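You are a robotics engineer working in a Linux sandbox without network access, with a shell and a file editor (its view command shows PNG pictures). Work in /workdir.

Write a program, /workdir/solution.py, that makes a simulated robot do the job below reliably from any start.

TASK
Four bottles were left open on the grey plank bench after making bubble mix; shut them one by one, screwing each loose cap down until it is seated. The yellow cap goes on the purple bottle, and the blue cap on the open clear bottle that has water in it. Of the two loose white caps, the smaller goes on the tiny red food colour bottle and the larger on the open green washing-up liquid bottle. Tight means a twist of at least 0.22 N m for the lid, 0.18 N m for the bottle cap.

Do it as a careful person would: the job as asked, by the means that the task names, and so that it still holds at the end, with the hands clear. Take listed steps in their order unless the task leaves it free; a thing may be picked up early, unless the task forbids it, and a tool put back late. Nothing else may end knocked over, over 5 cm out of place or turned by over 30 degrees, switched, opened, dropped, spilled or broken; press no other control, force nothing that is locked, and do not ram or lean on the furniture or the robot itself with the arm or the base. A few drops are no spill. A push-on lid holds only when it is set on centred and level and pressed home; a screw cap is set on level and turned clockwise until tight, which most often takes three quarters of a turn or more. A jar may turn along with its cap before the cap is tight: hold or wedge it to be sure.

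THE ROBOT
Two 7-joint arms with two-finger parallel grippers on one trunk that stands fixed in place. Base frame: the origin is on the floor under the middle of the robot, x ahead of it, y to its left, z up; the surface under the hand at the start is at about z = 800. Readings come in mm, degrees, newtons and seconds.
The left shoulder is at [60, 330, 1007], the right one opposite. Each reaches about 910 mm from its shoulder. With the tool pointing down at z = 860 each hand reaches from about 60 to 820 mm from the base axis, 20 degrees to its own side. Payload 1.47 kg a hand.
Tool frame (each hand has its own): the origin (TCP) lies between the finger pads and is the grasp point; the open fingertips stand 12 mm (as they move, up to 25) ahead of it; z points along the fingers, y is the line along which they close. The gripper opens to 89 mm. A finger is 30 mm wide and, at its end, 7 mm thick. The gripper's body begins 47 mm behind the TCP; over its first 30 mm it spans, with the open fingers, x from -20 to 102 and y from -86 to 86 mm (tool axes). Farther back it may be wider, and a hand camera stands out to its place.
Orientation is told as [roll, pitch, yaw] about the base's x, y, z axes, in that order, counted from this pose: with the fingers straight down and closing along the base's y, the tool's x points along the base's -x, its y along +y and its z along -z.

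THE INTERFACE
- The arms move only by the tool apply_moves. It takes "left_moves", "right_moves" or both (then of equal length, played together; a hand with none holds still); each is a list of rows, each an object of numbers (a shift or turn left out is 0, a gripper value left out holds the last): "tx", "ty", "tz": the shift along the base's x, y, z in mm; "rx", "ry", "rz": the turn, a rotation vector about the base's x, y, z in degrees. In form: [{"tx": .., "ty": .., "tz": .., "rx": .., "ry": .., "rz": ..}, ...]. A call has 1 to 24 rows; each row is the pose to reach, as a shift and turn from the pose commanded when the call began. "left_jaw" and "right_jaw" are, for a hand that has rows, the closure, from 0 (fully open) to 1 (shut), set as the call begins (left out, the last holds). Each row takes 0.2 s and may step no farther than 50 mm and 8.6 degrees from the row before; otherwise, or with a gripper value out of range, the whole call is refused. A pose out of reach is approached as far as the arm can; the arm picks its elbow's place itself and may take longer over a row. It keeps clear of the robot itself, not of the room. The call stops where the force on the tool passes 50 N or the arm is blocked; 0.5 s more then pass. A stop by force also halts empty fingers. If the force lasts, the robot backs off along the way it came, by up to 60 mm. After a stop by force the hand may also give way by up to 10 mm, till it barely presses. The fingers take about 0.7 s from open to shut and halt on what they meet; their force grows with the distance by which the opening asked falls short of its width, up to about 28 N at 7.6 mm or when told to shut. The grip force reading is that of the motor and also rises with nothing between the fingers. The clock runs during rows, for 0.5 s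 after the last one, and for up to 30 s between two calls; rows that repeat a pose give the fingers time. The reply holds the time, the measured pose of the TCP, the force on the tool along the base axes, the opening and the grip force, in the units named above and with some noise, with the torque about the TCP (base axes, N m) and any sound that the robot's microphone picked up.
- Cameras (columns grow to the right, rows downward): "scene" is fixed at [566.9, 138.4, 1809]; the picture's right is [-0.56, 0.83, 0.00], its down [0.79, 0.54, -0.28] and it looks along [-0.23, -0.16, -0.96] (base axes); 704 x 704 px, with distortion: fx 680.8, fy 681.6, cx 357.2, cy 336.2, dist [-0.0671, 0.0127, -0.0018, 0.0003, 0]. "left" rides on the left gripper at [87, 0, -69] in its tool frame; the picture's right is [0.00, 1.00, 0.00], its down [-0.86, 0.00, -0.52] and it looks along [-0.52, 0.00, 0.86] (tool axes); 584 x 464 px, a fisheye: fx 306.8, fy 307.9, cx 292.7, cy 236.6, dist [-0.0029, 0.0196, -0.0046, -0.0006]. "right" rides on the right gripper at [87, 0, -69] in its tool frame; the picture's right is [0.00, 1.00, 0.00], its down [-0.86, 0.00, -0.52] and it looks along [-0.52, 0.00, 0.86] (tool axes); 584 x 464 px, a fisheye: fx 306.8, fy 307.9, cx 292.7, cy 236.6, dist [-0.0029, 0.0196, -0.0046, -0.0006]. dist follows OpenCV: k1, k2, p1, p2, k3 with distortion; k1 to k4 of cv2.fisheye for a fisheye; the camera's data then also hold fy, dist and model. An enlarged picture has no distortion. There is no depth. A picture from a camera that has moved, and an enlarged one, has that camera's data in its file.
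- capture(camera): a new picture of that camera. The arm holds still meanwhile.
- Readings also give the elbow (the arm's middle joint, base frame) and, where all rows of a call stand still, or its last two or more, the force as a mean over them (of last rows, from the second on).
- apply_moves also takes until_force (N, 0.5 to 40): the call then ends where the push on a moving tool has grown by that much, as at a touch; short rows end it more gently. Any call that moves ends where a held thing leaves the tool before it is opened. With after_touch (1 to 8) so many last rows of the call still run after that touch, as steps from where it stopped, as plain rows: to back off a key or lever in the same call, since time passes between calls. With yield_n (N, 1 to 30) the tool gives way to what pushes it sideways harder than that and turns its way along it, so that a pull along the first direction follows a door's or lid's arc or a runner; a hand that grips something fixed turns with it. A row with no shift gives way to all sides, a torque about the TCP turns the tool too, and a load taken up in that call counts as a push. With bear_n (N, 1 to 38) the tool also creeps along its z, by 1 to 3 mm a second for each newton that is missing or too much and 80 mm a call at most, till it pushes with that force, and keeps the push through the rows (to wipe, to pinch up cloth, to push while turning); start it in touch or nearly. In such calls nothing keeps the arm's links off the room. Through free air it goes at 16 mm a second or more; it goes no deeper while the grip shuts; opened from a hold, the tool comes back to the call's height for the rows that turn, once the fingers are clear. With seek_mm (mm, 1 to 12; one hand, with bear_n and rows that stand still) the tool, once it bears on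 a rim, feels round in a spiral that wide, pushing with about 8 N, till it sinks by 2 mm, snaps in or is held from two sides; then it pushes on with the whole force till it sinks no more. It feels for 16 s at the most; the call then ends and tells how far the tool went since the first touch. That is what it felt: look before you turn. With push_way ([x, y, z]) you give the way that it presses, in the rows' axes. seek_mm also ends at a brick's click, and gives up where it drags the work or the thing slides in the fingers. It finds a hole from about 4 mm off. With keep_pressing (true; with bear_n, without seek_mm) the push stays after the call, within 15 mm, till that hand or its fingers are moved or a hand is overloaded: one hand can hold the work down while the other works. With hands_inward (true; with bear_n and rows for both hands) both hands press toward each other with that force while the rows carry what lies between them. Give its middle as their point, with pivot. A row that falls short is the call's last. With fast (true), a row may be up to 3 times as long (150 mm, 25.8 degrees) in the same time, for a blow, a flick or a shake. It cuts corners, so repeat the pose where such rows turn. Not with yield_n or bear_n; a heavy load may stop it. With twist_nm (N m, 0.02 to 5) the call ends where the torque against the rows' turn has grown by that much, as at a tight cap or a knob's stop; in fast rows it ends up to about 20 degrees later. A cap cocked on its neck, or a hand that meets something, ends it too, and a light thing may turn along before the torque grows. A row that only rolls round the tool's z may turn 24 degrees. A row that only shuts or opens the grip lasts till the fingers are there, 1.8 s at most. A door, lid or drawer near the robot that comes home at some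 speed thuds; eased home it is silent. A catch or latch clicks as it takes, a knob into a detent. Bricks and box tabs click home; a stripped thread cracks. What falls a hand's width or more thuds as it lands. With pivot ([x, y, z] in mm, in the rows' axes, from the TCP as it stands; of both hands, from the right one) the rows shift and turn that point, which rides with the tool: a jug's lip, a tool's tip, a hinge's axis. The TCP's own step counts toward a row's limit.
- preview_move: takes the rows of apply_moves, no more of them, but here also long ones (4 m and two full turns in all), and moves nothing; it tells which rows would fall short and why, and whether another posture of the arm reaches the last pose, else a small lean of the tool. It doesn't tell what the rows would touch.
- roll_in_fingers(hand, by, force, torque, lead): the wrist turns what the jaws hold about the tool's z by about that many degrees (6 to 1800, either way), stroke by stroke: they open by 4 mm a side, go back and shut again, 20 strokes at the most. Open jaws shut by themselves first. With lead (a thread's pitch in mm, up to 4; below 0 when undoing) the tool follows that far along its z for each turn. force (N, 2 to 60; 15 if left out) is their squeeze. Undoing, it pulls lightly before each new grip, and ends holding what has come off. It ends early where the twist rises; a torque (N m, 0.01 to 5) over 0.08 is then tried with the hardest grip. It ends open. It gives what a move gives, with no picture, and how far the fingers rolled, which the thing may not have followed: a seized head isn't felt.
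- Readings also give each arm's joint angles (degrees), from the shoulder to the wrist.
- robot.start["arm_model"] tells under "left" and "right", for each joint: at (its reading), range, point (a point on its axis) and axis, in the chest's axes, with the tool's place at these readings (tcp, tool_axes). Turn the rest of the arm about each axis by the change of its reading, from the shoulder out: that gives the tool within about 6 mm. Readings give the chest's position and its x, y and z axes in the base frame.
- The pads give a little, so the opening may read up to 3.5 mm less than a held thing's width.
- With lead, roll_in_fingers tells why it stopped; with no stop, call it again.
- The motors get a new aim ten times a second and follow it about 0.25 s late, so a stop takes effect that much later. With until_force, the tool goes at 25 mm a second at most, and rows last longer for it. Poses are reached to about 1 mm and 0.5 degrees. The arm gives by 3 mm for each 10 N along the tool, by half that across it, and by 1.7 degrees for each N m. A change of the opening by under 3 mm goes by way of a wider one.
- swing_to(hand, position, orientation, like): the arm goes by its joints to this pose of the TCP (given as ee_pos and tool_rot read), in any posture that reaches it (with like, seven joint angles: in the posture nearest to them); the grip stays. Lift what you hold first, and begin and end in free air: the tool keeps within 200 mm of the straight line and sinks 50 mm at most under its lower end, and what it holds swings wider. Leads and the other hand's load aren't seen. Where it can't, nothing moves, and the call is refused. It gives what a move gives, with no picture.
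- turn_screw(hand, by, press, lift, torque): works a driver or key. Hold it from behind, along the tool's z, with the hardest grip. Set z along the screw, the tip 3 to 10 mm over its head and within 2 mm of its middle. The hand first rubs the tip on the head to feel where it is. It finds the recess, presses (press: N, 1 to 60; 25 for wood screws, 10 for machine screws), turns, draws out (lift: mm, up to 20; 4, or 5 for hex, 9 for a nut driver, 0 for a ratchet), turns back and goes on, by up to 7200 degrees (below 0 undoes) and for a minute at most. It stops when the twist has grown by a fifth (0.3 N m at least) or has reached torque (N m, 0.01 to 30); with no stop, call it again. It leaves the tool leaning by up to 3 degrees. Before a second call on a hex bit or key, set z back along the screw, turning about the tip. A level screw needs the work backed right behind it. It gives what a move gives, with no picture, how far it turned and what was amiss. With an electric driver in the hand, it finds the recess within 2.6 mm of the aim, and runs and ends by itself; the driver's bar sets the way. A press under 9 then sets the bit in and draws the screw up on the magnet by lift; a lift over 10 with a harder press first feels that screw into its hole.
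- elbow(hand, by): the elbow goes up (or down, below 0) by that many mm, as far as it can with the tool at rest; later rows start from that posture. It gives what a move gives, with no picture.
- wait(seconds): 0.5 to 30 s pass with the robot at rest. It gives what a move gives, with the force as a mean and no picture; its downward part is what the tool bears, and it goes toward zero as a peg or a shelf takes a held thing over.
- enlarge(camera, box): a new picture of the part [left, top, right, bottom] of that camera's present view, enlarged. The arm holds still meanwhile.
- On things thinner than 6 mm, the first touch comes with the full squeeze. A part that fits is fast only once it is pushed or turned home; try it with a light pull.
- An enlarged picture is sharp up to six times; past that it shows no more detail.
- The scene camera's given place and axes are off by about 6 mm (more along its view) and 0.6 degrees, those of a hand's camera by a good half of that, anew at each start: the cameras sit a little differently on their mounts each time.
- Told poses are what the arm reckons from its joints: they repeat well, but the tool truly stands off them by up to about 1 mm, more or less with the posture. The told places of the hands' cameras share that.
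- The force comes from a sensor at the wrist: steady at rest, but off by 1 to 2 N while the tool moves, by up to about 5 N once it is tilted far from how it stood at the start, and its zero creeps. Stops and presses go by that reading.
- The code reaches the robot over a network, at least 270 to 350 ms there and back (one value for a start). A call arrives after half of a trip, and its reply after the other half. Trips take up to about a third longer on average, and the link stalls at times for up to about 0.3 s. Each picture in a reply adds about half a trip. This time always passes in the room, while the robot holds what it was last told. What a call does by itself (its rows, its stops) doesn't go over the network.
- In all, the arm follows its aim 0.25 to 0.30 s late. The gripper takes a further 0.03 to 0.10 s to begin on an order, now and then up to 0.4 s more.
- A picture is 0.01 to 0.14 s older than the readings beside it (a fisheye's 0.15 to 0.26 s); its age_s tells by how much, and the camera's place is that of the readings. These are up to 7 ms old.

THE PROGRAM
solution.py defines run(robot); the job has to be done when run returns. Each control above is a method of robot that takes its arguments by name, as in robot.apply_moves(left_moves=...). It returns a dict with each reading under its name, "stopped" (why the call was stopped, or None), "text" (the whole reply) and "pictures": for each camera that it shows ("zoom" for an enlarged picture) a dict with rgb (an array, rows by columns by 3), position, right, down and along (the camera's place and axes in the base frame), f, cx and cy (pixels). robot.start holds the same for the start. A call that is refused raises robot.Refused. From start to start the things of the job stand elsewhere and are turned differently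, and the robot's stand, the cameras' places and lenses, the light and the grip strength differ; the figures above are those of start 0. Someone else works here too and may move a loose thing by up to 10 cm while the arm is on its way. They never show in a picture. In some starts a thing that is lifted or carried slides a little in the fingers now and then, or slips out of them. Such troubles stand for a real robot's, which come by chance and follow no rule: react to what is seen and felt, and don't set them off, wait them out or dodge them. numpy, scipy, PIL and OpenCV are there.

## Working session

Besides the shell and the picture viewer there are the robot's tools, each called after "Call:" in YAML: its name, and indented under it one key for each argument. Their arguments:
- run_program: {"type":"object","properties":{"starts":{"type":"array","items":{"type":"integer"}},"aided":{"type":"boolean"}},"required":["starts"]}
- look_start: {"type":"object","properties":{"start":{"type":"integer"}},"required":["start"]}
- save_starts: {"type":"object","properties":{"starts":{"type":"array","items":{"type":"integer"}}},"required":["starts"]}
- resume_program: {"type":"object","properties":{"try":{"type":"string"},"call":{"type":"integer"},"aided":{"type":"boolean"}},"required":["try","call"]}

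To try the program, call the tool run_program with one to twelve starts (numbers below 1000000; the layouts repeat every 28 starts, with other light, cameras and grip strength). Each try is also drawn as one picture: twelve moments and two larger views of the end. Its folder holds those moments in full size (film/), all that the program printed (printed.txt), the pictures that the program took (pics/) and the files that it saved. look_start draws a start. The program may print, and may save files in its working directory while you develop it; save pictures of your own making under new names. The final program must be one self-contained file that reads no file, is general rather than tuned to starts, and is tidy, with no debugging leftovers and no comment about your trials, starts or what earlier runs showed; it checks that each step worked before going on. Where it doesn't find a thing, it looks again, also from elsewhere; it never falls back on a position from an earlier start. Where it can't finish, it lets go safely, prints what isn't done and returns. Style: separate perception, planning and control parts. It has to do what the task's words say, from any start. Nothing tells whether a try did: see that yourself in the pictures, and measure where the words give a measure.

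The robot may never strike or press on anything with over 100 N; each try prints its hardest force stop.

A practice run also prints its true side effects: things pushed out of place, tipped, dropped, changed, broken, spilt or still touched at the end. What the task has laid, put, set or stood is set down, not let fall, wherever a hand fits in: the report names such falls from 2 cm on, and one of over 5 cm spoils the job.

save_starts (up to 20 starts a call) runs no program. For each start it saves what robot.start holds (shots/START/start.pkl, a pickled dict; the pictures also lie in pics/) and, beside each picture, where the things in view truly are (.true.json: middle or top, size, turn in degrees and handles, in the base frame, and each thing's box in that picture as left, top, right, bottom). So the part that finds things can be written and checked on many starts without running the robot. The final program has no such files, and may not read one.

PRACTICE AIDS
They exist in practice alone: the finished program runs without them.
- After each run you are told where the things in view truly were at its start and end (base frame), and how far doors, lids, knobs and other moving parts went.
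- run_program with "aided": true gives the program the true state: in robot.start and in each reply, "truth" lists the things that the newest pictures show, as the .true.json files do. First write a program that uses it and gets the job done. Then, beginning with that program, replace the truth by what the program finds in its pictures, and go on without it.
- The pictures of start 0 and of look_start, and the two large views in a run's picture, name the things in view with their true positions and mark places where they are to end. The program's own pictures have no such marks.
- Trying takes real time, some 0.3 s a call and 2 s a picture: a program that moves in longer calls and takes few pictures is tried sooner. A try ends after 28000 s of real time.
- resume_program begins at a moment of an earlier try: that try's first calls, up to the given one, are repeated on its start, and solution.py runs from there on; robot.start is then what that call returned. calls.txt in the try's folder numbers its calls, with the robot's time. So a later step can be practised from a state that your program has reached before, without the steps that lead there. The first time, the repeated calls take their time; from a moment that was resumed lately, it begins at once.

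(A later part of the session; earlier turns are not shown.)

```bash
cd /workdir && ls && ls dev src && cat src/a_common.py && cat src/b_perception.py
```

```text
dev
pics
runs
shots
solution.py
src
start0
dev:
build.sh
exp_hold.py
explib.py
geo.py
kin.py
load.py
m_left_0.png
m_left_18.png
m_left_27.png
m_left_9.png
m_right_0.png
m_right_18.png
m_right_27.png
m_right_9.png
m_scene_0.png
m_scene_18.png
m_scene_27.png
m_scene_9.png
mont.py
mp.py
o.png
o2.png
plan_test.py
summ.py
t1.py
t10.py
t11.py
t2.py
t3.py
t4.py
t5.py
t6.py
t7.py
t8.py
t9.py
truth.py
x1.py
x2.py
z_log.py

src:
a_common.py
b_perception.py
c_planning.py
d_motion.py
e_job.py
"""Screw four loose caps onto their bottles with two arms.

One hand takes a bottle from the side and holds it (drawing it nearer if the other hand cannot
reach it); the other brings the cap from above and turns it, stroke by stroke, until the wrist
feels that it is tight.  Lengths are in mm, angles in degrees, all in the base frame.
"""
from contextlib import contextmanager
from dataclasses import dataclass

import cv2
import numpy as np
from scipy.optimize import least_squares
from scipy.spatial.transform import Rotation

# ======================================================================================
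# The things of the job
# ======================================================================================

BENCH = 800.0
SEATED_RISE = 3.5         # the top of a tight cap stands this far above the mouth
SIDES = ("left", "right")
UP = np.array([0.0, 0.0, 1.0])


@dataclass(frozen=True)
class Cap:
    name: str
    colour: str
    radius: float
    height: float

    @property
    def top(self):
        return BENCH + self.height


@dataclass(frozen=True)
class Bottle:
    name: str
    colour: str
    radius: float
    height: float
    shoulder: float       # height up to which the body keeps its full width
    rings: tuple          # depth below the mouth and radius of the round edges of its neck
    patch: tuple          # depth, inner and outer radius of the ring that shows its colour
    cap: Cap
    tight: float          # twist at which its cap is tight, N m
    squeeze: float        # opening that is asked of the holding hand: soft bottles take no full grip

    @property
    def top(self):
        return BENCH + self.height


BOTTLES = (
    Bottle("purple bottle", "purple", 27.0, 133.0, 95.0, ((0, 13.3), (0, 14.5), (16.5, 17.7)), (38, 20, 25),
           Cap("yellow cap", "yellow", 18.0, 16.0), 0.22, 48.5),
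    Bottle("clear bottle", "clear", 31.5, 184.0, 135.0,
           ((0, 11.0), (0, 11.9), (12.6, 13.2), (12.6, 14.0), (15.5, 14.1), (17, 15.3)), (14, 12.5, 15),
           Cap("blue cap", "blue", 15.0, 14.0), 0.18, 56.0),
    Bottle("red bottle", "red", 15.0, 73.0, 46.0, ((0, 7.6), (0, 8.8), (15.5, 12.0)), (26, 11.5, 14),
           Cap("small white cap", "white", 12.0, 16.0), 0.22, 0.0),
    Bottle("green bottle", "green", 28.0, 163.0, 122.0, ((0, 11.6), (0, 12.8), (16.5, 15.8)), (38, 19, 25),
           Cap("large white cap", "white", 16.0, 16.0), 0.22, 50.5),
)
CAPS = tuple(bottle.cap for bottle in BOTTLES)


class Setback(Exception):
    """A step did not work out; the bottle can be tried again from a fresh look."""


def at(xy, z):
    return np.array([xy[0], xy[1], z], float)


def direction(heading):
    return np.array([np.cos(np.radians(heading)), np.sin(np.radians(heading)), 0.0])


def heading_of(vector):
    return float(np.degrees(np.arctan2(vector[1], vector[0])))


def wrap(angle):
    return (angle + 180.0) % 360.0 - 180.0


def tool_axes(heading, dip=90.0):
    """Tool axes (columns) with level jaws and the fingers `dip` below the horizontal.

    The fingers point along `heading`; with the fingers straight down, the camera stands out that way.
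    """
    ahead, c, s = direction(heading), np.cos(np.radians(dip)), np.sin(np.radians(dip))
    x, z = s * ahead + c * UP, c * ahead - s * UP
    return np.column_stack([x, np.cross(z, x), z])


def other(side):
    return SIDES[1 - SIDES.index(side)]


# ======================================================================================
# Perception: finding round things in pictures, and learning how the cameras sit
# ======================================================================================

BENCH_AREA = (np.array([590.0, 0.0]), np.array([330.0, 560.0]))      # middle and half size of a search
NUDGE = 115.0             # someone else may move a thing about this far

# Range of hue (degrees), range of saturation, least brightness.
COLOURS = {
    "purple": ((240, 295), (0.25, 1.0), 0.12),
    "clear": ((195, 250), (0.08, 0.47), 0.2),
    "red": ((335, 375), (0.4, 1.0), 0.1),
    "green": ((62, 135), (0.15, 0.7), 0.18),
    "yellow": ((36, 68), (0.35, 1.0), 0.25),
    "blue": ((195, 228), (0.42, 1.0), 0.25),
    "white": ((-180, 540), (-1.0, 0.3), 0.3),
}
# A pale face also has to stand out from what surrounds it: weights of red, green and blue, and by how much.
PALE = {"white": ((0.33, 0.33, 0.33), 0.4), "clear": ((-1.0, 0.0, 1.0), 0.1)}
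SURROUND = 11.0


WHOLE, NEAR_HALF, FAR_HALF = 0, 1, -1


@dataclass(frozen=True)
class Looks:
    """What shows of a thing from above."""
    circles: tuple        # height and radius of its round edges, and which part of them shows
    patches: tuple        # height, inner and outer radius and colour of its plain faces
    least: float          # the score from which it counts as seen

    @property
    def top(self):
        return self.circles[0][0]


def cap_looks(cap, top, least=0.72):
    outline = (top - 0.7, cap.radius - 0.25, FAR_HALF), (top - cap.height, cap.radius - 0.25, NEAR_HALF)
    return Looks(outline, ((top, 0.0, cap.radius - 3.0, cap.colour),), least)


def looks_of(thing, capped=False):
    if isinstance(thing, Cap):
        return cap_looks(thing, thing.top)
    if capped:
        return cap_looks(thing.cap, thing.top + SEATED_RISE, 0.55)
    circles = tuple((thing.top - depth, radius, WHOLE) for depth, radius in thing.rings)
    body = (thing.top - thing.patch[0], *thing.patch[1:], thing.colour)
    return Looks(circles, (body,), 0.38 if thing.colour == "clear" else 0.5)


def remounted(position, axes, offset):
    """A camera's pose, moved by a shift and a turn along its own axes."""
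    return position + axes @ offset[:3], axes @ Rotation.from_rotvec(offset[3:], degrees=True).as_matrix()


class Picture:
    def __init__(self, camera, data, mounts):
        self.camera, self.data, self.mounts = camera, data, mounts
        self.told = np.array(data["position"]), np.column_stack([data[k] for k in ("right", "down", "along")])
        self.size = np.array(data["rgb"].shape[1::-1])

    @property
    def pose(self):
        return remounted(*self.told, self.mounts[self.camera])

    def pixels(self, points):
        position, axes = self.pose
        x, y, z = np.moveaxis((points - position) @ axes, -1, 0)
        model, k = self.data.get("model"), self.data.get("dist")
        if model == "fisheye":
            r = np.hypot(x, y) + 1e-9
            angle = np.arctan2(r, z)
            bent = angle * np.polyval([*k[::-1], 1.0], angle ** 2) / r
            u, v = x * bent, y * bent
        else:
            u, v = x / np.maximum(z, 1e-3), y / np.maximum(z, 1e-3)
            if model:
                r2 = np.minimum(u * u + v * v, 2.0)
                gain = np.polyval([k[4], k[1], k[0], 1.0], r2)
                u, v = (u * gain + 2 * k[2] * u * v + k[3] * (r2 + 2 * u * u),
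                        v * gain + 2 * k[3] * u * v + k[2] * (r2 + 2 * v * v))
        f = self.data["f"]
        return np.stack([f * u + self.data["cx"], self.data.get("fy", f) * v + self.data["cy"]], -1) - 0.5

    def shows(self, point, border=0.0):
        pixel = self.pixels(point)
        return bool((pixel > border).all() and (pixel < self.size - border).all())

    def fineness(self, point):
        """Pixels to a millimetre at this point."""
        return self.data["f"] / np.linalg.norm(point - self.pose[0])

    def plan_view(self, middle, cells, scale, z):
        """The level plane at height z as seen from above: rows run along x, columns along y."""
        x, y = (m + np.arange(-n, n + 1) / scale for m, n in zip(middle, cells))
        pixels = self.pixels(np.dstack(np.broadcast_arrays(x[:, None], y[None], z))).astype(np.float32)
        excess = self.fineness(at(middle, z)) / scale
        image = self.data["rgb"].astype(np.float32) / 255.0
        if excess > 1.3:
            image = cv2.GaussianBlur(image, (0, 0), 0.4 * excess)
        return cv2.remap(image, pixels[..., 0], pixels[..., 1], cv2.INTER_LINEAR)


def edge_directions(view):
    """For each pixel, twice the angle of its colour edge as a complex number, short where there is none."""
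    dx, dy = np.gradient(cv2.GaussianBlur(np.log(view + 0.08), (0, 0), 1.0), axis=(0, 1))
    return ((dx + 1j * dy) ** 2).sum(2) / ((dx * dx + dy * dy).sum(2) + 0.03 ** 2)


def offsets(reach):
    steps = np.arange(-int(reach) - 3, int(reach) + 4)
    return steps[:, None] + 1j * steps[None]


def roundness(edges, radius, facing):
    """How well the edges around each pixel run along a circle: 1 for a clean one, 0 for straight stripes.

    With a direction in `facing` (a complex number), only that half of the circle counts.
    """
    around = offsets(radius)
    weight = np.exp(-0.5 * ((np.abs(around) - radius) / 0.8) ** 2) * ((around * np.conj(facing)).real >= 0)
    kernel = weight / weight.sum() * np.exp(2j * np.angle(around))
    return cv2.filter2D(edges.real, -1, kernel.real) + cv2.filter2D(edges.imag, -1, kernel.imag)


def ring_mean(values, inner, outer):
    distance = np.abs(offsets(outer))
    ring = ((distance >= inner) & (distance <= outer)).astype(np.float32)
    return cv2.filter2D(values.astype(np.float32), -1, ring / ring.sum())


def colour_match(view, scale, inner, outer, colour):
    """How well a ring around each pixel shows this colour, from 0 to 1."""
    (first, last), (palest, fullest), darkest = COLOURS[colour]
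    hue, saturation, brightness = cv2.split(cv2.cvtColor(view, cv2.COLOR_RGB2HSV))
    fits = ((hue - first) % 360 < last - first) & (saturation > palest) & (saturation <= fullest)
    match = np.clip(ring_mean(fits & (brightness > darkest), inner * scale, outer * scale) / 0.55, 0.0, 1.0)
    if colour in PALE:
        weights, enough = PALE[colour]
        tone = np.log(view + 0.08) @ np.array(weights, np.float32)
        around = ring_mean(tone, (outer + 4.0) * scale, (outer + SURROUND) * scale)
        if inner:
            around = np.maximum(around, ring_mean(tone, 0.0, (inner - 3.0) * scale))
        match *= np.clip((ring_mean(tone, inner * scale, outer * scale) - around) / enough, 0.0, 1.0)
    return match


def likeness(picture, looks, middle, half, scale):
    """A map of how much the picture looks like the thing standing at each place."""
    widest = max([circle[1] for circle in looks.circles] + [patch[2] + SURROUND for patch in looks.patches])
    border = int(widest * scale) + 6
    cells = np.ceil(np.broadcast_to(half, 2) * scale).astype(int) + border
    facing, circles = complex(*(picture.pose[0][:2] - middle)), looks.circles
    if abs(facing) < 1.5 * np.max(half):
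        facing, circles = 0j, [circle for circle in circles if circle[2] != NEAR_HALF]
    edges = {z: edge_directions(picture.plan_view(middle, cells, scale, z)) for z in {c[0] for c in circles}}
    score = np.mean([roundness(edges[z], radius * scale, part * facing) for z, radius, part in circles], 0)
    for z, inner, outer, colour in looks.patches:
        score *= colour_match(picture.plan_view(middle, cells, scale, z), scale, inner, outer, colour)
    return score[border:-border, border:-border]


def peaks(picture, looks, middle, half, scale, count=1):
    """The best places (score, xy) for a thing within a box."""
    score = likeness(picture, looks, middle, half, scale)
    found = []
    for _ in range(count):
        row, column = np.add(np.unravel_index(score[1:-1, 1:-1].argmax(), np.subtract(score.shape, 2)), 1)
        cell = np.array([row, column], float)
        for axis, (a, b, c) in enumerate((score[row - 1:row + 2, column], score[row, column - 1:column + 2])):
            cell[axis] += np.clip(0.5 * (a - c) / min(a - 2 * b + c, -1e-9), -0.5, 0.5)
        found.append((float(score[row, column]), middle + (cell - np.array(score.shape) // 2) / scale))
        cv2.circle(score, (int(column), int(row)), int(25 * scale), -1.0, -1)
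    return found


def find_near(picture, looks, xy, within):
    """The best place (score, xy) for a thing that is expected near xy."""
    scale = float(np.clip(1.5 * picture.fineness(at(xy, looks.top)), 1.2, 5.0))
    if within * scale > 130:
        xy, within = peaks(picture, looks, xy, within, max(1.2, 130 / within))[0][1], 4.0
    return peaks(picture, looks, xy, within, scale)[0]


class Sighting:
    """The middle of a thing's top as one picture shows it."""

    def __init__(self, picture, point, score):
        position, axes = picture.pose
        self.camera, self.told, self.mounts = picture.camera, picture.told, picture.mounts
        self.ray, self.z, self.score = (point - position) @ axes, point[2], score

    @property
    def xy(self):
        position, axes = remounted(*self.told, self.mounts[self.camera])
        ray = axes @ self.ray
        return (position + ray * (self.z - position[2]) / ray[2])[:2]


class Rig:
    """How the cameras really sit, learnt from things that were seen from several places."""

    CAMERAS = ("scene", *SIDES)
    DOUBT = np.array([[6, 6, 12, 0.6, 0.6, 0.6], [3, 3, 3, 0.35, 0.35, 0.35], [3, 3, 3, 0.35, 0.35, 0.35]])

    def __init__(self):
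        self.mounts = {camera: np.zeros(6) for camera in self.CAMERAS}
        self.groups = []

    def learn(self, groups):
        """Take in groups of sightings, each of one thing that stood still, and fit the mounts anew."""
        self.groups += [group for group in groups if len(group) > 1]
        seen = [(number, sighting) for number, group in enumerate(self.groups) for sighting in group]
        if not seen:
            return
        owner, camera = np.array([(number, self.CAMERAS.index(s.camera)) for number, s in seen]).T
        origins, axes, rays, heights = map(np.array, zip(*[(*s.told, s.ray, s.z) for _, s in seen]))
        scatter = np.clip(np.linalg.norm(rays, axis=1), 150.0, 400.0) / 1000.0

        def misfit(values, slack):
            mounts, places = values[:18].reshape(3, 6), values[18:].reshape(-1, 2)
            start = origins + np.einsum("nij,nj->ni", axes, mounts[camera, :3])
            way = np.einsum("nij,nj->ni", axes, Rotation.from_rotvec(mounts[camera, 3:], degrees=True).apply(rays))
            hits = start + way * ((heights - start[:, 2]) / way[:, 2])[:, None]
            error = (hits[:, :2] - places[owner]) / (scatter[:, None] + slack)
            size = (error ** 2).sum(1, keepdims=True) / 4.0 + 1e-9
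            return np.concatenate([(error * np.sqrt(np.log1p(size) / size)).ravel(), (mounts / self.DOUBT).ravel()])

        values = np.concatenate([*self.mounts.values(), *[np.median([s.xy for s in g], 0) for g in self.groups]])
        for slack in (5.0, 1.0, 0.0):
            values = least_squares(misfit, values, args=(slack,), max_nfev=30).x
        self.mounts.update(zip(self.CAMERAS, values[:18].reshape(3, 6)))


class Eyes:
    """Takes pictures and finds things in them."""

    def __init__(self, link):
        self.link, self.rig = link, Rig()

    def picture(self, camera, box=None):
        return Picture(camera, self.link.picture(camera, box), self.rig.mounts)

    def close_up(self, wide, point, reach=45.0):
        half = np.clip(reach * wide.fineness(point), wide.size.max() / 12, wide.size.min() / 2 - 1)
        middle = np.clip(wide.pixels(point), half, wide.size - half)
        return self.picture(wide.camera, [*(middle - half), *(middle + half)])

    @staticmethod
    def spot(picture, looks, xy, within):
        """The thing's sighting if the picture shows it near xy, else None."""
        if not picture.shows(at(xy, looks.top)):
            return None
        score, xy = find_near(picture, looks, xy, within)
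        return Sighting(picture, at(xy, looks.top), score) if score > looks.least else None

    def search(self, wide, looks, middle, half):
        """Go through the likeliest places in a box, and make sure of each in an enlarged picture."""
        for score, xy in peaks(wide, looks, middle, half, 1.0, 3):
            if score > 0.6 * looks.least and wide.shows(at(xy, looks.top)):
                sighting = self.spot(self.close_up(wide, at(xy, looks.top)), looks, xy, 6.0)
                if sighting:
                    return sighting
        return None
```

```bash
cd /workdir && cat src/c_planning.py && cat src/d_motion.py
```

```text
# ======================================================================================
# Planning: arm model, clearances, and the choice of grips
# ======================================================================================

FULL_OPENING = 89.0
TRAVEL_Z = 1045.0         # a hand pointing down clears every bottle at this height
SWING_Z = 1110.0          # height at which an arm changes its posture
CAP_GRIP = 13.0           # the TCP stands this far above the top of a gripped cap
SEAT_RISE = 7.0           # a cap that is set on stands this far above the mouth
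LOOK_RISE = 82.0          # from this far above a mouth, the hand's camera sees it past the held cap
CARRY_LIFT = 6.0          # a bottle is carried this far above the bench
TWIST_LIMIT = 150.0       # a hand pointing down turns this far from facing away from its shoulder
MARGIN = 8.0              # least clearance that a plan keeps


def beads(start, end, radius):
    """Spheres (x, y, z, r) that fill a capsule."""
    start, end = np.asarray(start, float), np.asarray(end, float)
    count = int(np.ceil(np.linalg.norm(end - start) / radius)) + 1
    return np.column_stack([np.linspace(start, end, count), np.full(count, radius)])


def fingertip(opening):
    """How far the fingertips stand ahead of the TCP."""
    return float(np.interp(opening, [30, 60, 89], [25, 21, 12]))


def hand_shape(opening):
    """The hand as spheres in the tool frame."""
    pad, tip = opening / 2, fingertip(opening)
    knuckle_y, knuckle_z = np.interp(opening, [30, 60, 89], [58, 69, 78]), tip - 75
    parts = [beads([0, -29, -70], [0, 29, -70], 23), beads([8, -29, -70], [8, 29, -70], 23),
             beads([2, -22, -105], [2, 22, -105], 31), beads([0, -9, -135], [0, 9, -135], 37),
             beads([0, 0, -150], [0, 0, -225], 39), beads([0, -44, -163], [0, 44, -163], 12),
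             beads([91, -9, -83], [91, 9, -83], 17), beads([80, 0, -95], [38, 0, -119], 8)]
    for y in (-1, 1):
        parts += [beads([x, y * (pad + 4), tip - 4], [x, y * (pad + 4), tip - 38], 5) for x in (-10, 10)]
        parts += [beads([0, y * (pad + 7), tip - 14], [0, y * (pad + 10), tip - 46], 8),
                  beads([0, y * (pad + 10), tip - 46], [0, y * knuckle_y, knuckle_z], 9),
                  beads([0, y * knuckle_y, knuckle_z], [0, y * 45, -82], 9),
                  beads([-9, y * 40, -58], [17, y * 40, -58], 11),
                  beads([-47, y * 9, -90], [-47, y * 9, -109], 11)]
    return np.vstack(parts)


def placed(shape, position, axes):
    """Spheres of the tool frame, moved to one or many tool positions."""
    centres = shape[:, :3] @ axes.T + np.asarray(position, float)[..., None, :]
    radii = np.broadcast_to(shape[:, 3:], centres.shape[:-1] + (1,))
    return np.concatenate([centres, radii], -1)


def gap_between(a, b):
    """Least gap between two sets of spheres."""
    a, b = a.reshape(-1, 4), b.reshape(-1, 4)
    distance = np.linalg.norm(a[:, None, :3] - b[None, :, :3], axis=2)
    return float((distance - a[:, None, 3] - b[None, :, 3]).min())


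def columns_of(thing, xy):
    """A thing as upright cylinders (x, y, radius, top)."""
    if isinstance(thing, Cap):
        return [(*xy, thing.radius, thing.top)]
    neck = thing.cap.radius
    return [(*xy, thing.radius, BENCH + thing.shoulder),
            (*xy, (thing.radius + neck) / 2 + 2, thing.top - 21.0),
            (*xy, neck, thing.top + SEAT_RISE)]


def gap_to_columns(spheres, columns):
    """Least gap from each set of spheres (last two axes) to the cylinders."""
    if not len(columns):
        return np.full(spheres.shape[:-2], np.inf)
    s = spheres[..., None, :]
    out = np.hypot(s[..., 0] - columns[:, 0], s[..., 1] - columns[:, 1]) - columns[:, 2]
    over = s[..., 2] - columns[:, 3]
    distance = np.hypot(np.maximum(out, 0), np.maximum(over, 0)) + np.minimum(np.maximum(out, over), 0)
    return (distance - s[..., 3]).min((-1, -2))


def line(start, end, step=15.0):
    start, end = np.asarray(start, float), np.asarray(end, float)
    return np.linspace(start, end, int(np.ceil(np.linalg.norm(end - start) / step)) + 1)


def waypoints(stops, step):
    return np.vstack([stops[:1]] + [line(a, b, step)[1:] for a, b in zip(stops, stops[1:])])


class Arm:
    """Kinematics of one arm, from the robot's own model."""

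    def __init__(self, start, side):
        model, chest = start["arm_model"][side], np.array(start["chest axes"]).T
        origin = np.array(start["chest position"])
        self.home = np.array(model["at"])
        self.limits = np.array(model["range"]) + [8.0, -8.0]
        self.points = np.array(model["point"]) @ chest.T + origin
        self.axes = np.array(model["axis"]) @ chest.T
        self.axes /= np.linalg.norm(self.axes, axis=1, keepdims=True)
        self.tcp = chest @ np.array(model["tcp"]) + origin
        self.tool = chest @ np.array(model["tool_axes"]).T
        self.shoulder = self.points[0]
        self.sense = np.sign(self.axes[0, 2])

    def forward(self, joints):
        """Tool positions and axes, joint points and joint axes for rows of joint angles."""
        turn, shift = np.tile(np.eye(3), (len(joints), 1, 1)), np.zeros((len(joints), 3))
        points, axes = [], []
        for point, axis, angle in zip(self.points, self.axes, (joints - self.home).T):
            points.append(turn @ point + shift)
            axes.append(turn @ axis)
            turn = turn @ Rotation.from_rotvec(np.radians(angle)[:, None] * axis).as_matrix()
            shift = points[-1] - turn @ point
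        return turn @ self.tcp + shift, turn @ self.tool, np.stack(points, 1), np.stack(axes, 1)

    def inverse(self, positions, axes, seeds):
        """Elbow-up joint angles for rows of tool poses, and which of them were reached."""
        count = max(len(np.atleast_2d(positions)), len(np.atleast_2d(seeds)))
        joints = np.array(np.broadcast_to(seeds, (count, 7)), float)
        joints[:, 2] = 0.0
        free, lever = [0, 1, 3, 4, 5, 6], 200.0
        for _ in range(30):
            tcp, tool, points, spins = self.forward(joints)
            turn = Rotation.from_matrix(axes @ tool.transpose(0, 2, 1)).as_rotvec()
            error = np.hstack([positions - tcp, lever * turn])
            reached = np.linalg.norm(error, axis=1) < 0.5
            if reached.all():
                break
            jacobian = np.concatenate([np.cross(spins, tcp[:, None] - points), lever * spins], 2)[:, free]
            normal = jacobian @ jacobian.transpose(0, 2, 1) + 100.0 * np.eye(6)
            step = np.degrees(np.linalg.solve(normal, jacobian @ error[..., None])[..., 0])
            joints[:, free] += step / np.maximum(1.0, np.abs(step).max(1, keepdims=True) / 25.0)
            joints = np.clip(joints, *self.limits.T)
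        return joints, reached & (joints[:, 3] > 42.0)

    def bearing(self, xy):
        return heading_of(np.asarray(xy)[:2] - self.shoulder[:2])

    def pointing_down(self, position, heading):
        """Joint angles with the wrist in its plain posture, or None out of reach."""
        bearing = self.bearing(position)
        twist = wrap(heading - bearing)
        seed = [self.sense * bearing, 15, 0, 95, 0, 70, -self.sense * twist]
        joints, reached = self.inverse(position, tool_axes(heading), seed)
        return joints[0] if reached[0] and abs(twist) <= TWIST_LIMIT else None

    def from_the_side(self, position, axes):
        """The postures that reach a pose with the tool nearly level."""
        swivel = self.sense * self.bearing(position - 250.0 * axes[:, 2])
        seeds = [[swivel, 30, 0, 95, roll, 60, spin] for roll in (-120, 120) for spin in (-100, 0, 100)]
        joints, reached = self.inverse(position, axes, seeds)
        found = joints[reached & (joints[:, 5] > 20.0)]
        return found[np.unique(np.sign(found[:, 4]), return_index=True)[1]]

    def links(self, joints):
        """The arm from its shoulder to its wrist as spheres, for rows of joint angles."""
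        tcp, tool, points, _ = self.forward(np.atleast_2d(joints))
        stops = [points[:, 1], points[:, 3], points[:, 5], tcp - 255.0 * tool[:, :, 2]]
        parts = []
        for start, end, radii in zip(stops, stops[1:], ([65] * 6, [65] * 3 + [58] * 5, [58, 52, 46])):
            share = np.linspace(0, 1, len(radii))[:, None]
            centres = start[:, None] * (1 - share) + end[:, None] * share
            parts.append(np.dstack([centres, np.broadcast_to(radii, centres.shape[:2])]))
        return np.concatenate(parts, 1)


@dataclass
class SideGrip:
    """How a hand takes a bottle from the side."""
    bottle: Bottle
    heading: float

    def __post_init__(self):
        small = self.bottle.shoulder < 60.0
        self.axes = tool_axes(self.heading, 16.5 if small else 15.0)
        self.depth = 14.0 if small else 8.0
        self.height = BENCH + (36.0 if small else 46.0)
        self.opening = min(FULL_OPENING, 2 * self.bottle.radius + 26.0)

    def position(self, xy):
        return at(xy, self.height) - self.depth * self.axes[:, 2]

    def stand_off(self, xy):
        """Where the open hand waits, with its fingertips short of the bottle."""
        back = self.bottle.radius + fingertip(self.opening) - self.depth + 8.0
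        return self.position(xy) - back * self.axes[:, 2]

    def overhead(self, xy):
        return at(self.stand_off(xy), SWING_Z)

    def loaded(self, places):
        """The hand with the bottle in it as spheres, for each of these places."""
        hand = placed(hand_shape(2 * self.bottle.radius), self.position([0, 0]), self.axes)
        load = np.vstack([hand, [0, 0, BENCH, self.bottle.radius + 3.0]])
        return load + np.pad(places, ((0, 0), (0, 2)))[:, None]

    def swept(self, route):
        """The room that the hand takes up on its way in and along a route, as spheres."""
        xy = route[0]
        way_in = waypoints(np.array([self.overhead(xy), self.stand_off(xy), self.position(xy)]), 15.0)
        parts = [placed(hand_shape(self.opening), way_in, self.axes), self.loaded(waypoints(route, 20.0))[1:]]
        return np.vstack([part.reshape(-1, 4) for part in parts])


@dataclass
class HoldPlan:
    holder: str
    grip: SideGrip
    route: list               # places of the bottle, from where it stands to where it is wanted
    posture: np.ndarray       # joint angles above the stand-off place
    body: np.ndarray          # the holding arm and hand at the end of the route, as spheres
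    stroke: tuple = None      # headings of the capping hand at the begin and the end of a stroke


@dataclass
class PickPlan:
    side: str
    heading: float
    opening: float


class Planner:
    """Chooses grips and places that keep both arms clear of everything on the bench."""

    def __init__(self, start):
        self.arms = {side: Arm(start, side) for side in SIDES}
        self.clutter = []

    def rest(self, side):
        """A place beside the work where a hand hides nothing from the scene camera."""
        shoulder = self.arms[side].shoulder
        return np.array([shoulder[0] + 270.0, shoulder[1] * 1.45, SWING_Z])

    def obstacles(self, places, without=()):
        columns = [c for thing, xy in places.items() if thing not in without for c in columns_of(thing, xy)]
        return np.array(columns + self.clutter).reshape(-1, 4)

    # ---- caps --------------------------------------------------------------------------

    def pick(self, side, cap, places, hold=None):
        """The roomiest way for this hand to take a cap from the bench or set it there, or None."""
        arm, xy, opening = self.arms[side], places[cap], 2 * cap.radius + 20.0
        low = at(xy, cap.top + CAP_GRIP)
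        if hold:
            places = {**places, hold.grip.bottle: hold.route[-1]}
            if not self.passage(side, [self.rest(side), xy, hold.route[-1]], hold.body):
                return None
        columns, shape, options = self.obstacles(places, without=(cap,)), hand_shape(opening), []
        for twist in np.arange(-TWIST_LIMIT, TWIST_LIMIT + 1, 10.0):
            heading = arm.bearing(xy) + twist
            path = placed(shape, line(low, at(xy, TRAVEL_Z), 20.0), tool_axes(heading))
            gap = gap_to_columns(path, columns).min()
            if hold:
                gap = min(gap, gap_between(path, hold.body) - MARGIN)
            if gap > MARGIN:
                options.append((min(gap, 30.0) - 0.02 * abs(twist), heading))
        if not options:
            return None
        heading = max(options)[1]
        postures = [arm.pointing_down(p, heading) for p in (low, at(xy, TRAVEL_Z))]
        if any(q is None for q in postures) or gap_to_columns(arm.links(postures[0]), columns) < MARGIN:
            return None
        if hold and gap_between(arm.links(postures[0]), hold.body) < 3 * MARGIN:
            return None
        return PickPlan(side, heading, opening)

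    def passage(self, side, stops, body):
        """Whether a hand that points down gets past the other arm at travelling height."""
        arm = self.arms[side]
        for xy in waypoints(np.array([stop[:2] for stop in stops]), 70.0):
            joints = arm.pointing_down(at(xy, TRAVEL_Z), arm.bearing(xy))
            if joints is None:
                return False
            hand = np.array([[*xy, TRAVEL_Z + 10.0, 45.0], [*xy, TRAVEL_Z + 110.0, 112.0]])
            if gap_between(np.vstack([arm.links(joints)[0], hand]), body) < MARGIN:
                return False
        return True

    def relay(self, cap, places, hold):
        """A hand and a free place to move a cap to, so that the capping hand gets at it; or None."""
        columns = self.obstacles(places, without=(cap,))
        swept = np.vstack([hold.grip.swept(hold.route), hold.body])
        spots = [xy for xy in self.bench_spots(places)
                 if gap_to_columns(np.array([[*xy, BENCH, 45.0]]), columns) > 0
                 and gap_between(np.array([*xy, cap.top, cap.radius]), swept) > 3 * MARGIN]
        spots.sort(key=lambda xy: np.linalg.norm(xy - places[cap]))
        movers = [side for side in SIDES if self.pick(side, cap, places)]
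        for xy in spots if movers else ():
            moved = {**places, cap: xy}
            if self.pick(other(hold.holder), cap, moved, hold):
                for side in movers:
                    if self.pick(side, cap, moved):
                        return side, xy
        return None

    @staticmethod
    def bench_spots(places):
        """Places within the span of the things of the job, where there surely is bench."""
        low, high = np.min(list(places.values()), 0), np.max(list(places.values()), 0)
        return [np.array([x, y]) for x in np.arange(low[0], high[0] + 1, 45.0)
                for y in np.arange(low[1] - 45.0, high[1] + 46.0, 45.0)]

    # ---- bottles -----------------------------------------------------------------------

    def capping(self, bottle, places):
        """How to hold a bottle while it is capped, and where to move its cap first, if at all; or None."""
        awkward = []
        for hold in self.holds(bottle, places):
            if bottle.cap not in places or self.pick(other(hold.holder), bottle.cap, places, hold):
                return hold, None
            if all((hold.holder, hold.grip.heading) != (h.holder, h.grip.heading) for h in awkward):
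                awkward.append(hold)
            if len(awkward) == 8:
                break
        for hold in awkward:
            relay = self.relay(bottle.cap, places, hold)
            if relay:
                return hold, relay
        return None

    def holds(self, bottle, places):
        """Ways to hold a bottle where the other hand can turn its cap, the most promising first."""
        xy, cap = places[bottle], bottle.cap
        columns = self.obstacles(places, without=(bottle,))
        near_edge = min(place[0] for place in places.values())
        unfit = {side: cap in places and not self.pick(other(side), cap, places) for side in SIDES}
        options = []
        for grip, gap in self.grips(bottle, xy, columns):
            for route, length, room in self.routes(grip, xy, columns):
                for holder in SIDES:
                    reach = np.linalg.norm(route[-1] - self.arms[other(holder)].shoulder[:2])
                    if reach < 700.0 and min(stop[0] for stop in route) >= near_edge:
                        slant = abs(grip.heading - self.arms[holder].bearing(xy))
                        cost = (length + 40.0 * (length > 0) + 120.0 * unfit[holder] + 0.5 * slant
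                                + 8.0 * max(0.0, 28.0 - min(gap, room)) + 0.7 * max(0.0, reach - 630.0))
                        options.append((cost, holder, grip, route))
        for hold in self.reachable(options, columns):
            hold.stroke = self.stroke(hold, self.obstacles(places, without=(bottle, cap)))
            if hold.stroke:
                yield hold

    @staticmethod
    def grips(bottle, xy, columns):
        """The side grips that the open hand has room for, each with its least gap."""
        for heading in np.arange(-96.0, 97.0, 6.0):
            grip = SideGrip(bottle, heading)
            gap = gap_to_columns(grip.swept([xy]), columns)
            if gap > MARGIN:
                yield grip, gap

    @staticmethod
    def routes(grip, xy, columns):
        """Free ways (stops, length, least gap) to carry a bottle without turning the hand."""
        pitch, cells = 25.0, 12
        ahead, aside = direction(grip.heading)[:2], direction(grip.heading + 90.0)[:2]
        steps = pitch * np.arange(-cells, cells + 1)
        grid = xy + steps[:, None, None] * ahead + steps[None, :, None] * aside
        room = np.array([gap_to_columns(grip.loaded(row), columns) for row in grid])
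        middle = np.array([cells, cells])
        yield [xy], 0.0, np.inf
        least = min(MARGIN + 4.0, room[cells, cells])
        for goal in np.argwhere(room > 2 * MARGIN):
            for corners in ([], [[goal[0], cells]], [[cells, goal[1]]]):
                stops = np.array([middle, *corners, goal])
                lengths = np.linalg.norm(np.diff(stops, axis=0), axis=1)
                gap = room[tuple(np.rint(waypoints(stops, 0.5)).astype(int).T)].min()
                if lengths.all() and gap >= least:
                    yield list(grid[tuple(stops.T)]), pitch * lengths.sum(), gap
                    break

    def reachable(self, options, columns):
        """Those options (cost, hand, grip, route) that the arm can follow, the cheapest first."""
        postures = {}
        for _, holder, grip, route in sorted(options, key=lambda option: option[0]):
            key = holder, grip.heading
            if key not in postures:
                postures[key] = self.way_in(holder, grip, route[0], columns)
            if postures[key] is None:
                continue
            above, gripping = postures[key]
            path = np.array([grip.position(place) for place in waypoints(route, 40.0)])
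            joints = self.follow(holder, path, grip.axes, gripping, columns)
            if joints is not None:
                hand = placed(hand_shape(2 * grip.bottle.radius), path[-1], grip.axes)
                yield HoldPlan(holder, grip, route, above, np.vstack([self.arms[holder].links(joints[-1])[0], hand]))

    def follow(self, side, positions, axes, seed, columns):
        """Joint angles along a path if the arm's links stay clear all the way, else None."""
        arm = self.arms[side]
        joints, reached = arm.inverse(positions, axes, seed)
        if not reached.all() or (joints[:, 5] < 15.0).any() or np.abs(np.diff(joints, axis=0)).max(initial=0) > 30:
            return None
        links = arm.links(joints)
        above_bench = (links[..., 2] - links[..., 3]).min() - BENCH
        idle = self.arms[other(side)].shoulder
        trunk = np.array([[idle[0], idle[1], 80.0, idle[2] + 300.0], [-100.0, 0.0, 60.0, 2500.0]])
        gap = min(above_bench, gap_to_columns(links, np.vstack([columns, trunk])).min())
        return joints if gap > 2 * MARGIN else None

    def way_in(self, side, grip, xy, columns):
        """Joint angles above the bottle and at the grip, or None."""
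        path = np.vstack([line(grip.overhead(xy), grip.stand_off(xy), 40.0), grip.position(xy)])
        for seed in self.arms[side].from_the_side(grip.position(xy), grip.axes):
            joints = self.follow(side, path, grip.axes, seed, columns)
            if joints is not None:
                return joints[0], joints[-1]
        return None

    def stroke(self, hold, columns):
        """The widest clockwise stroke that the capping hand has room for, or None."""
        bottle, xy, side = hold.grip.bottle, hold.route[-1], other(hold.holder)
        arm, seat = self.arms[side], at(xy, bottle.top + SEAT_RISE + CAP_GRIP)
        bearing = arm.bearing(xy)
        postures = [arm.pointing_down(p, bearing) for p in (seat, at(xy, max(bottle.top + LOOK_RISE, TRAVEL_Z)))]
        if any(q is None for q in postures) or gap_between(arm.links(np.array(postures)), hold.body) < 3 * MARGIN:
            return None
        shape, best, run = hand_shape(2 * bottle.cap.radius + 10.0), [], []
        for heading in bearing + np.arange(TWIST_LIMIT, -TWIST_LIMIT - 1, -10.0):
            hand = placed(shape, line(seat - 4.0 * UP, at(xy, TRAVEL_Z), 25.0), tool_axes(heading))
            free = (gap_to_columns(hand, columns).min() > MARGIN and gap_between(hand[0], hold.body) > 4.0
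                    and gap_between(hand[0], hold.body[hold.body[:, 3] > 40.0]) > 2 * MARGIN)
            run = run + [heading] if free else []
            best = max(best, run, key=len)
        if len(best) < 6 or not self.passage(side, [self.rest(side), xy], hold.body):
            return None
        spare = max(0, len(best) - 19) // 2
        return best[spare], best[-1 - spare]

# ======================================================================================
# Control: moving one hand
# ======================================================================================

LEVEL = np.diag([-1.0, 1.0, -1.0])      # the tool's axes at orientation [0, 0, 0]
ROW_KEYS = ("tx", "ty", "tz", "rx", "ry", "rz")
MAX_ROWS = 24


class Link:
    """The robot, with its newest readings."""

    def __init__(self, robot):
        self.robot = robot
        self.readings = robot.start

    def call(self, name, **arguments):
        try:
            reply = getattr(self.robot, name)(**arguments)
        except self.robot.Refused as refusal:
            raise Setback(f"{name} was refused: {refusal}") from None
        if "t" in reply:
            self.readings = reply
        return reply

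    def picture(self, camera, box=None):
        if box is None:
            return self.call("capture", camera=camera)["pictures"][camera]
        return self.call("enlarge", camera=camera, box=[int(v) for v in box])["pictures"]["zoom"]


class Hand:
    def __init__(self, link, side, arm):
        self.link, self.side, self.arm = link, side, arm

    def reading(self, name):
        return np.array(self.link.readings[f"{self.side}_{name}"])

    @property
    def position(self):
        return self.reading("ee_pos")

    @property
    def axes(self):
        return Rotation.from_euler("xyz", self.reading("tool_rot"), degrees=True).as_matrix() @ LEVEL

    @property
    def opening(self):
        return float(self.reading("width"))

    @property
    def heading(self):
        """The way the hand faces, counted so that no turn crosses the wrist's limit."""
        return self.unwound(heading_of(self.axes[:, 0] + self.axes[:, 2]), self.position)

    def unwound(self, heading, position):
        bearing = self.arm.bearing(position)
        return bearing + wrap(heading - bearing)

    def play(self, rows, opening=None, **options):
        """Run rows (shift and turn); returns why the robot stopped them, if it did."""
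        options[f"{self.side}_moves"] = [dict(zip(ROW_KEYS, map(float, row))) for row in rows]
        if opening is not None:
            options[f"{self.side}_jaw"] = float(np.clip(1.0 - opening / FULL_OPENING, 0.0, 1.0))
        return self.link.call("apply_moves", **options)["stopped"]

    def shift(self, offset, turn=(0.0, 0.0, 0.0), step=40.0, settle=0, **options):
        """A straight move from the commanded pose, in as many calls as it needs."""
        whole = np.concatenate([offset, turn])
        count = int(max(1, np.ceil(np.linalg.norm(offset) / step), np.ceil(np.linalg.norm(turn) / 8.0)))
        shares = np.minimum(np.arange(count + settle + 1) / count, 1.0)
        for first in range(0, len(shares) - 1, MAX_ROWS - 4):
            part = shares[first + 1:first + MAX_ROWS - 3] - shares[first]
            stopped = self.play(part[:, None] * whole, **options)
            if stopped:
                return stopped
        return None

    def toward(self, position, axes=None, **options):
        """Move straight toward a pose; returns why the robot stopped, if it did."""
        turn = np.zeros(3) if axes is None else Rotation.from_matrix(axes @ self.axes.T).as_rotvec(degrees=True)
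        return self.shift(position - self.position, turn, **options)

    def go(self, position, axes=None, within=4.0, **options):
        """Move through free air and check the arrival."""
        for _ in range(3):
            stopped = self.toward(position, axes, settle=2 if within < 2.0 else 0, **options)
            if stopped:
                raise Setback(f"the {self.side} hand was stopped: {stopped}")
            if np.linalg.norm(position - self.position) < within:
                return
        if np.linalg.norm(position - self.position) > within + 1.5:
            raise Setback(f"the {self.side} hand does not get to {np.round(position)}")

    def face(self, position, heading, dip=90.0, **options):
        """Go to a pose with the fingers pointing down, turning the way that the wrist allows."""
        turn = self.unwound(heading, position) - self.heading
        if abs(turn) > 120.0:
            share = 1.0 - 90.0 / abs(turn)
            self.shift(share * (position - self.position), share * turn * UP)
        self.go(position, tool_axes(heading, dip), **options)

    def swing(self, position, axes, posture):
        """Change the arm's posture, high above the bench."""
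        orientation = Rotation.from_matrix(axes @ LEVEL.T).as_euler("xyz", degrees=True)
        reply = self.link.call("swing_to", hand=self.side, position=position.tolist(),
                               orientation=orientation.tolist(), like=posture.tolist())
        if reply["stopped"] or np.linalg.norm(position - self.position) > 15.0:
            raise Setback(f"the {self.side} arm did not swing to {np.round(position)}")

    def open_to(self, opening):
        self.play([np.zeros(6)], opening)

    def shut(self):
        self.open_to(0.0)
        return self.opening
```

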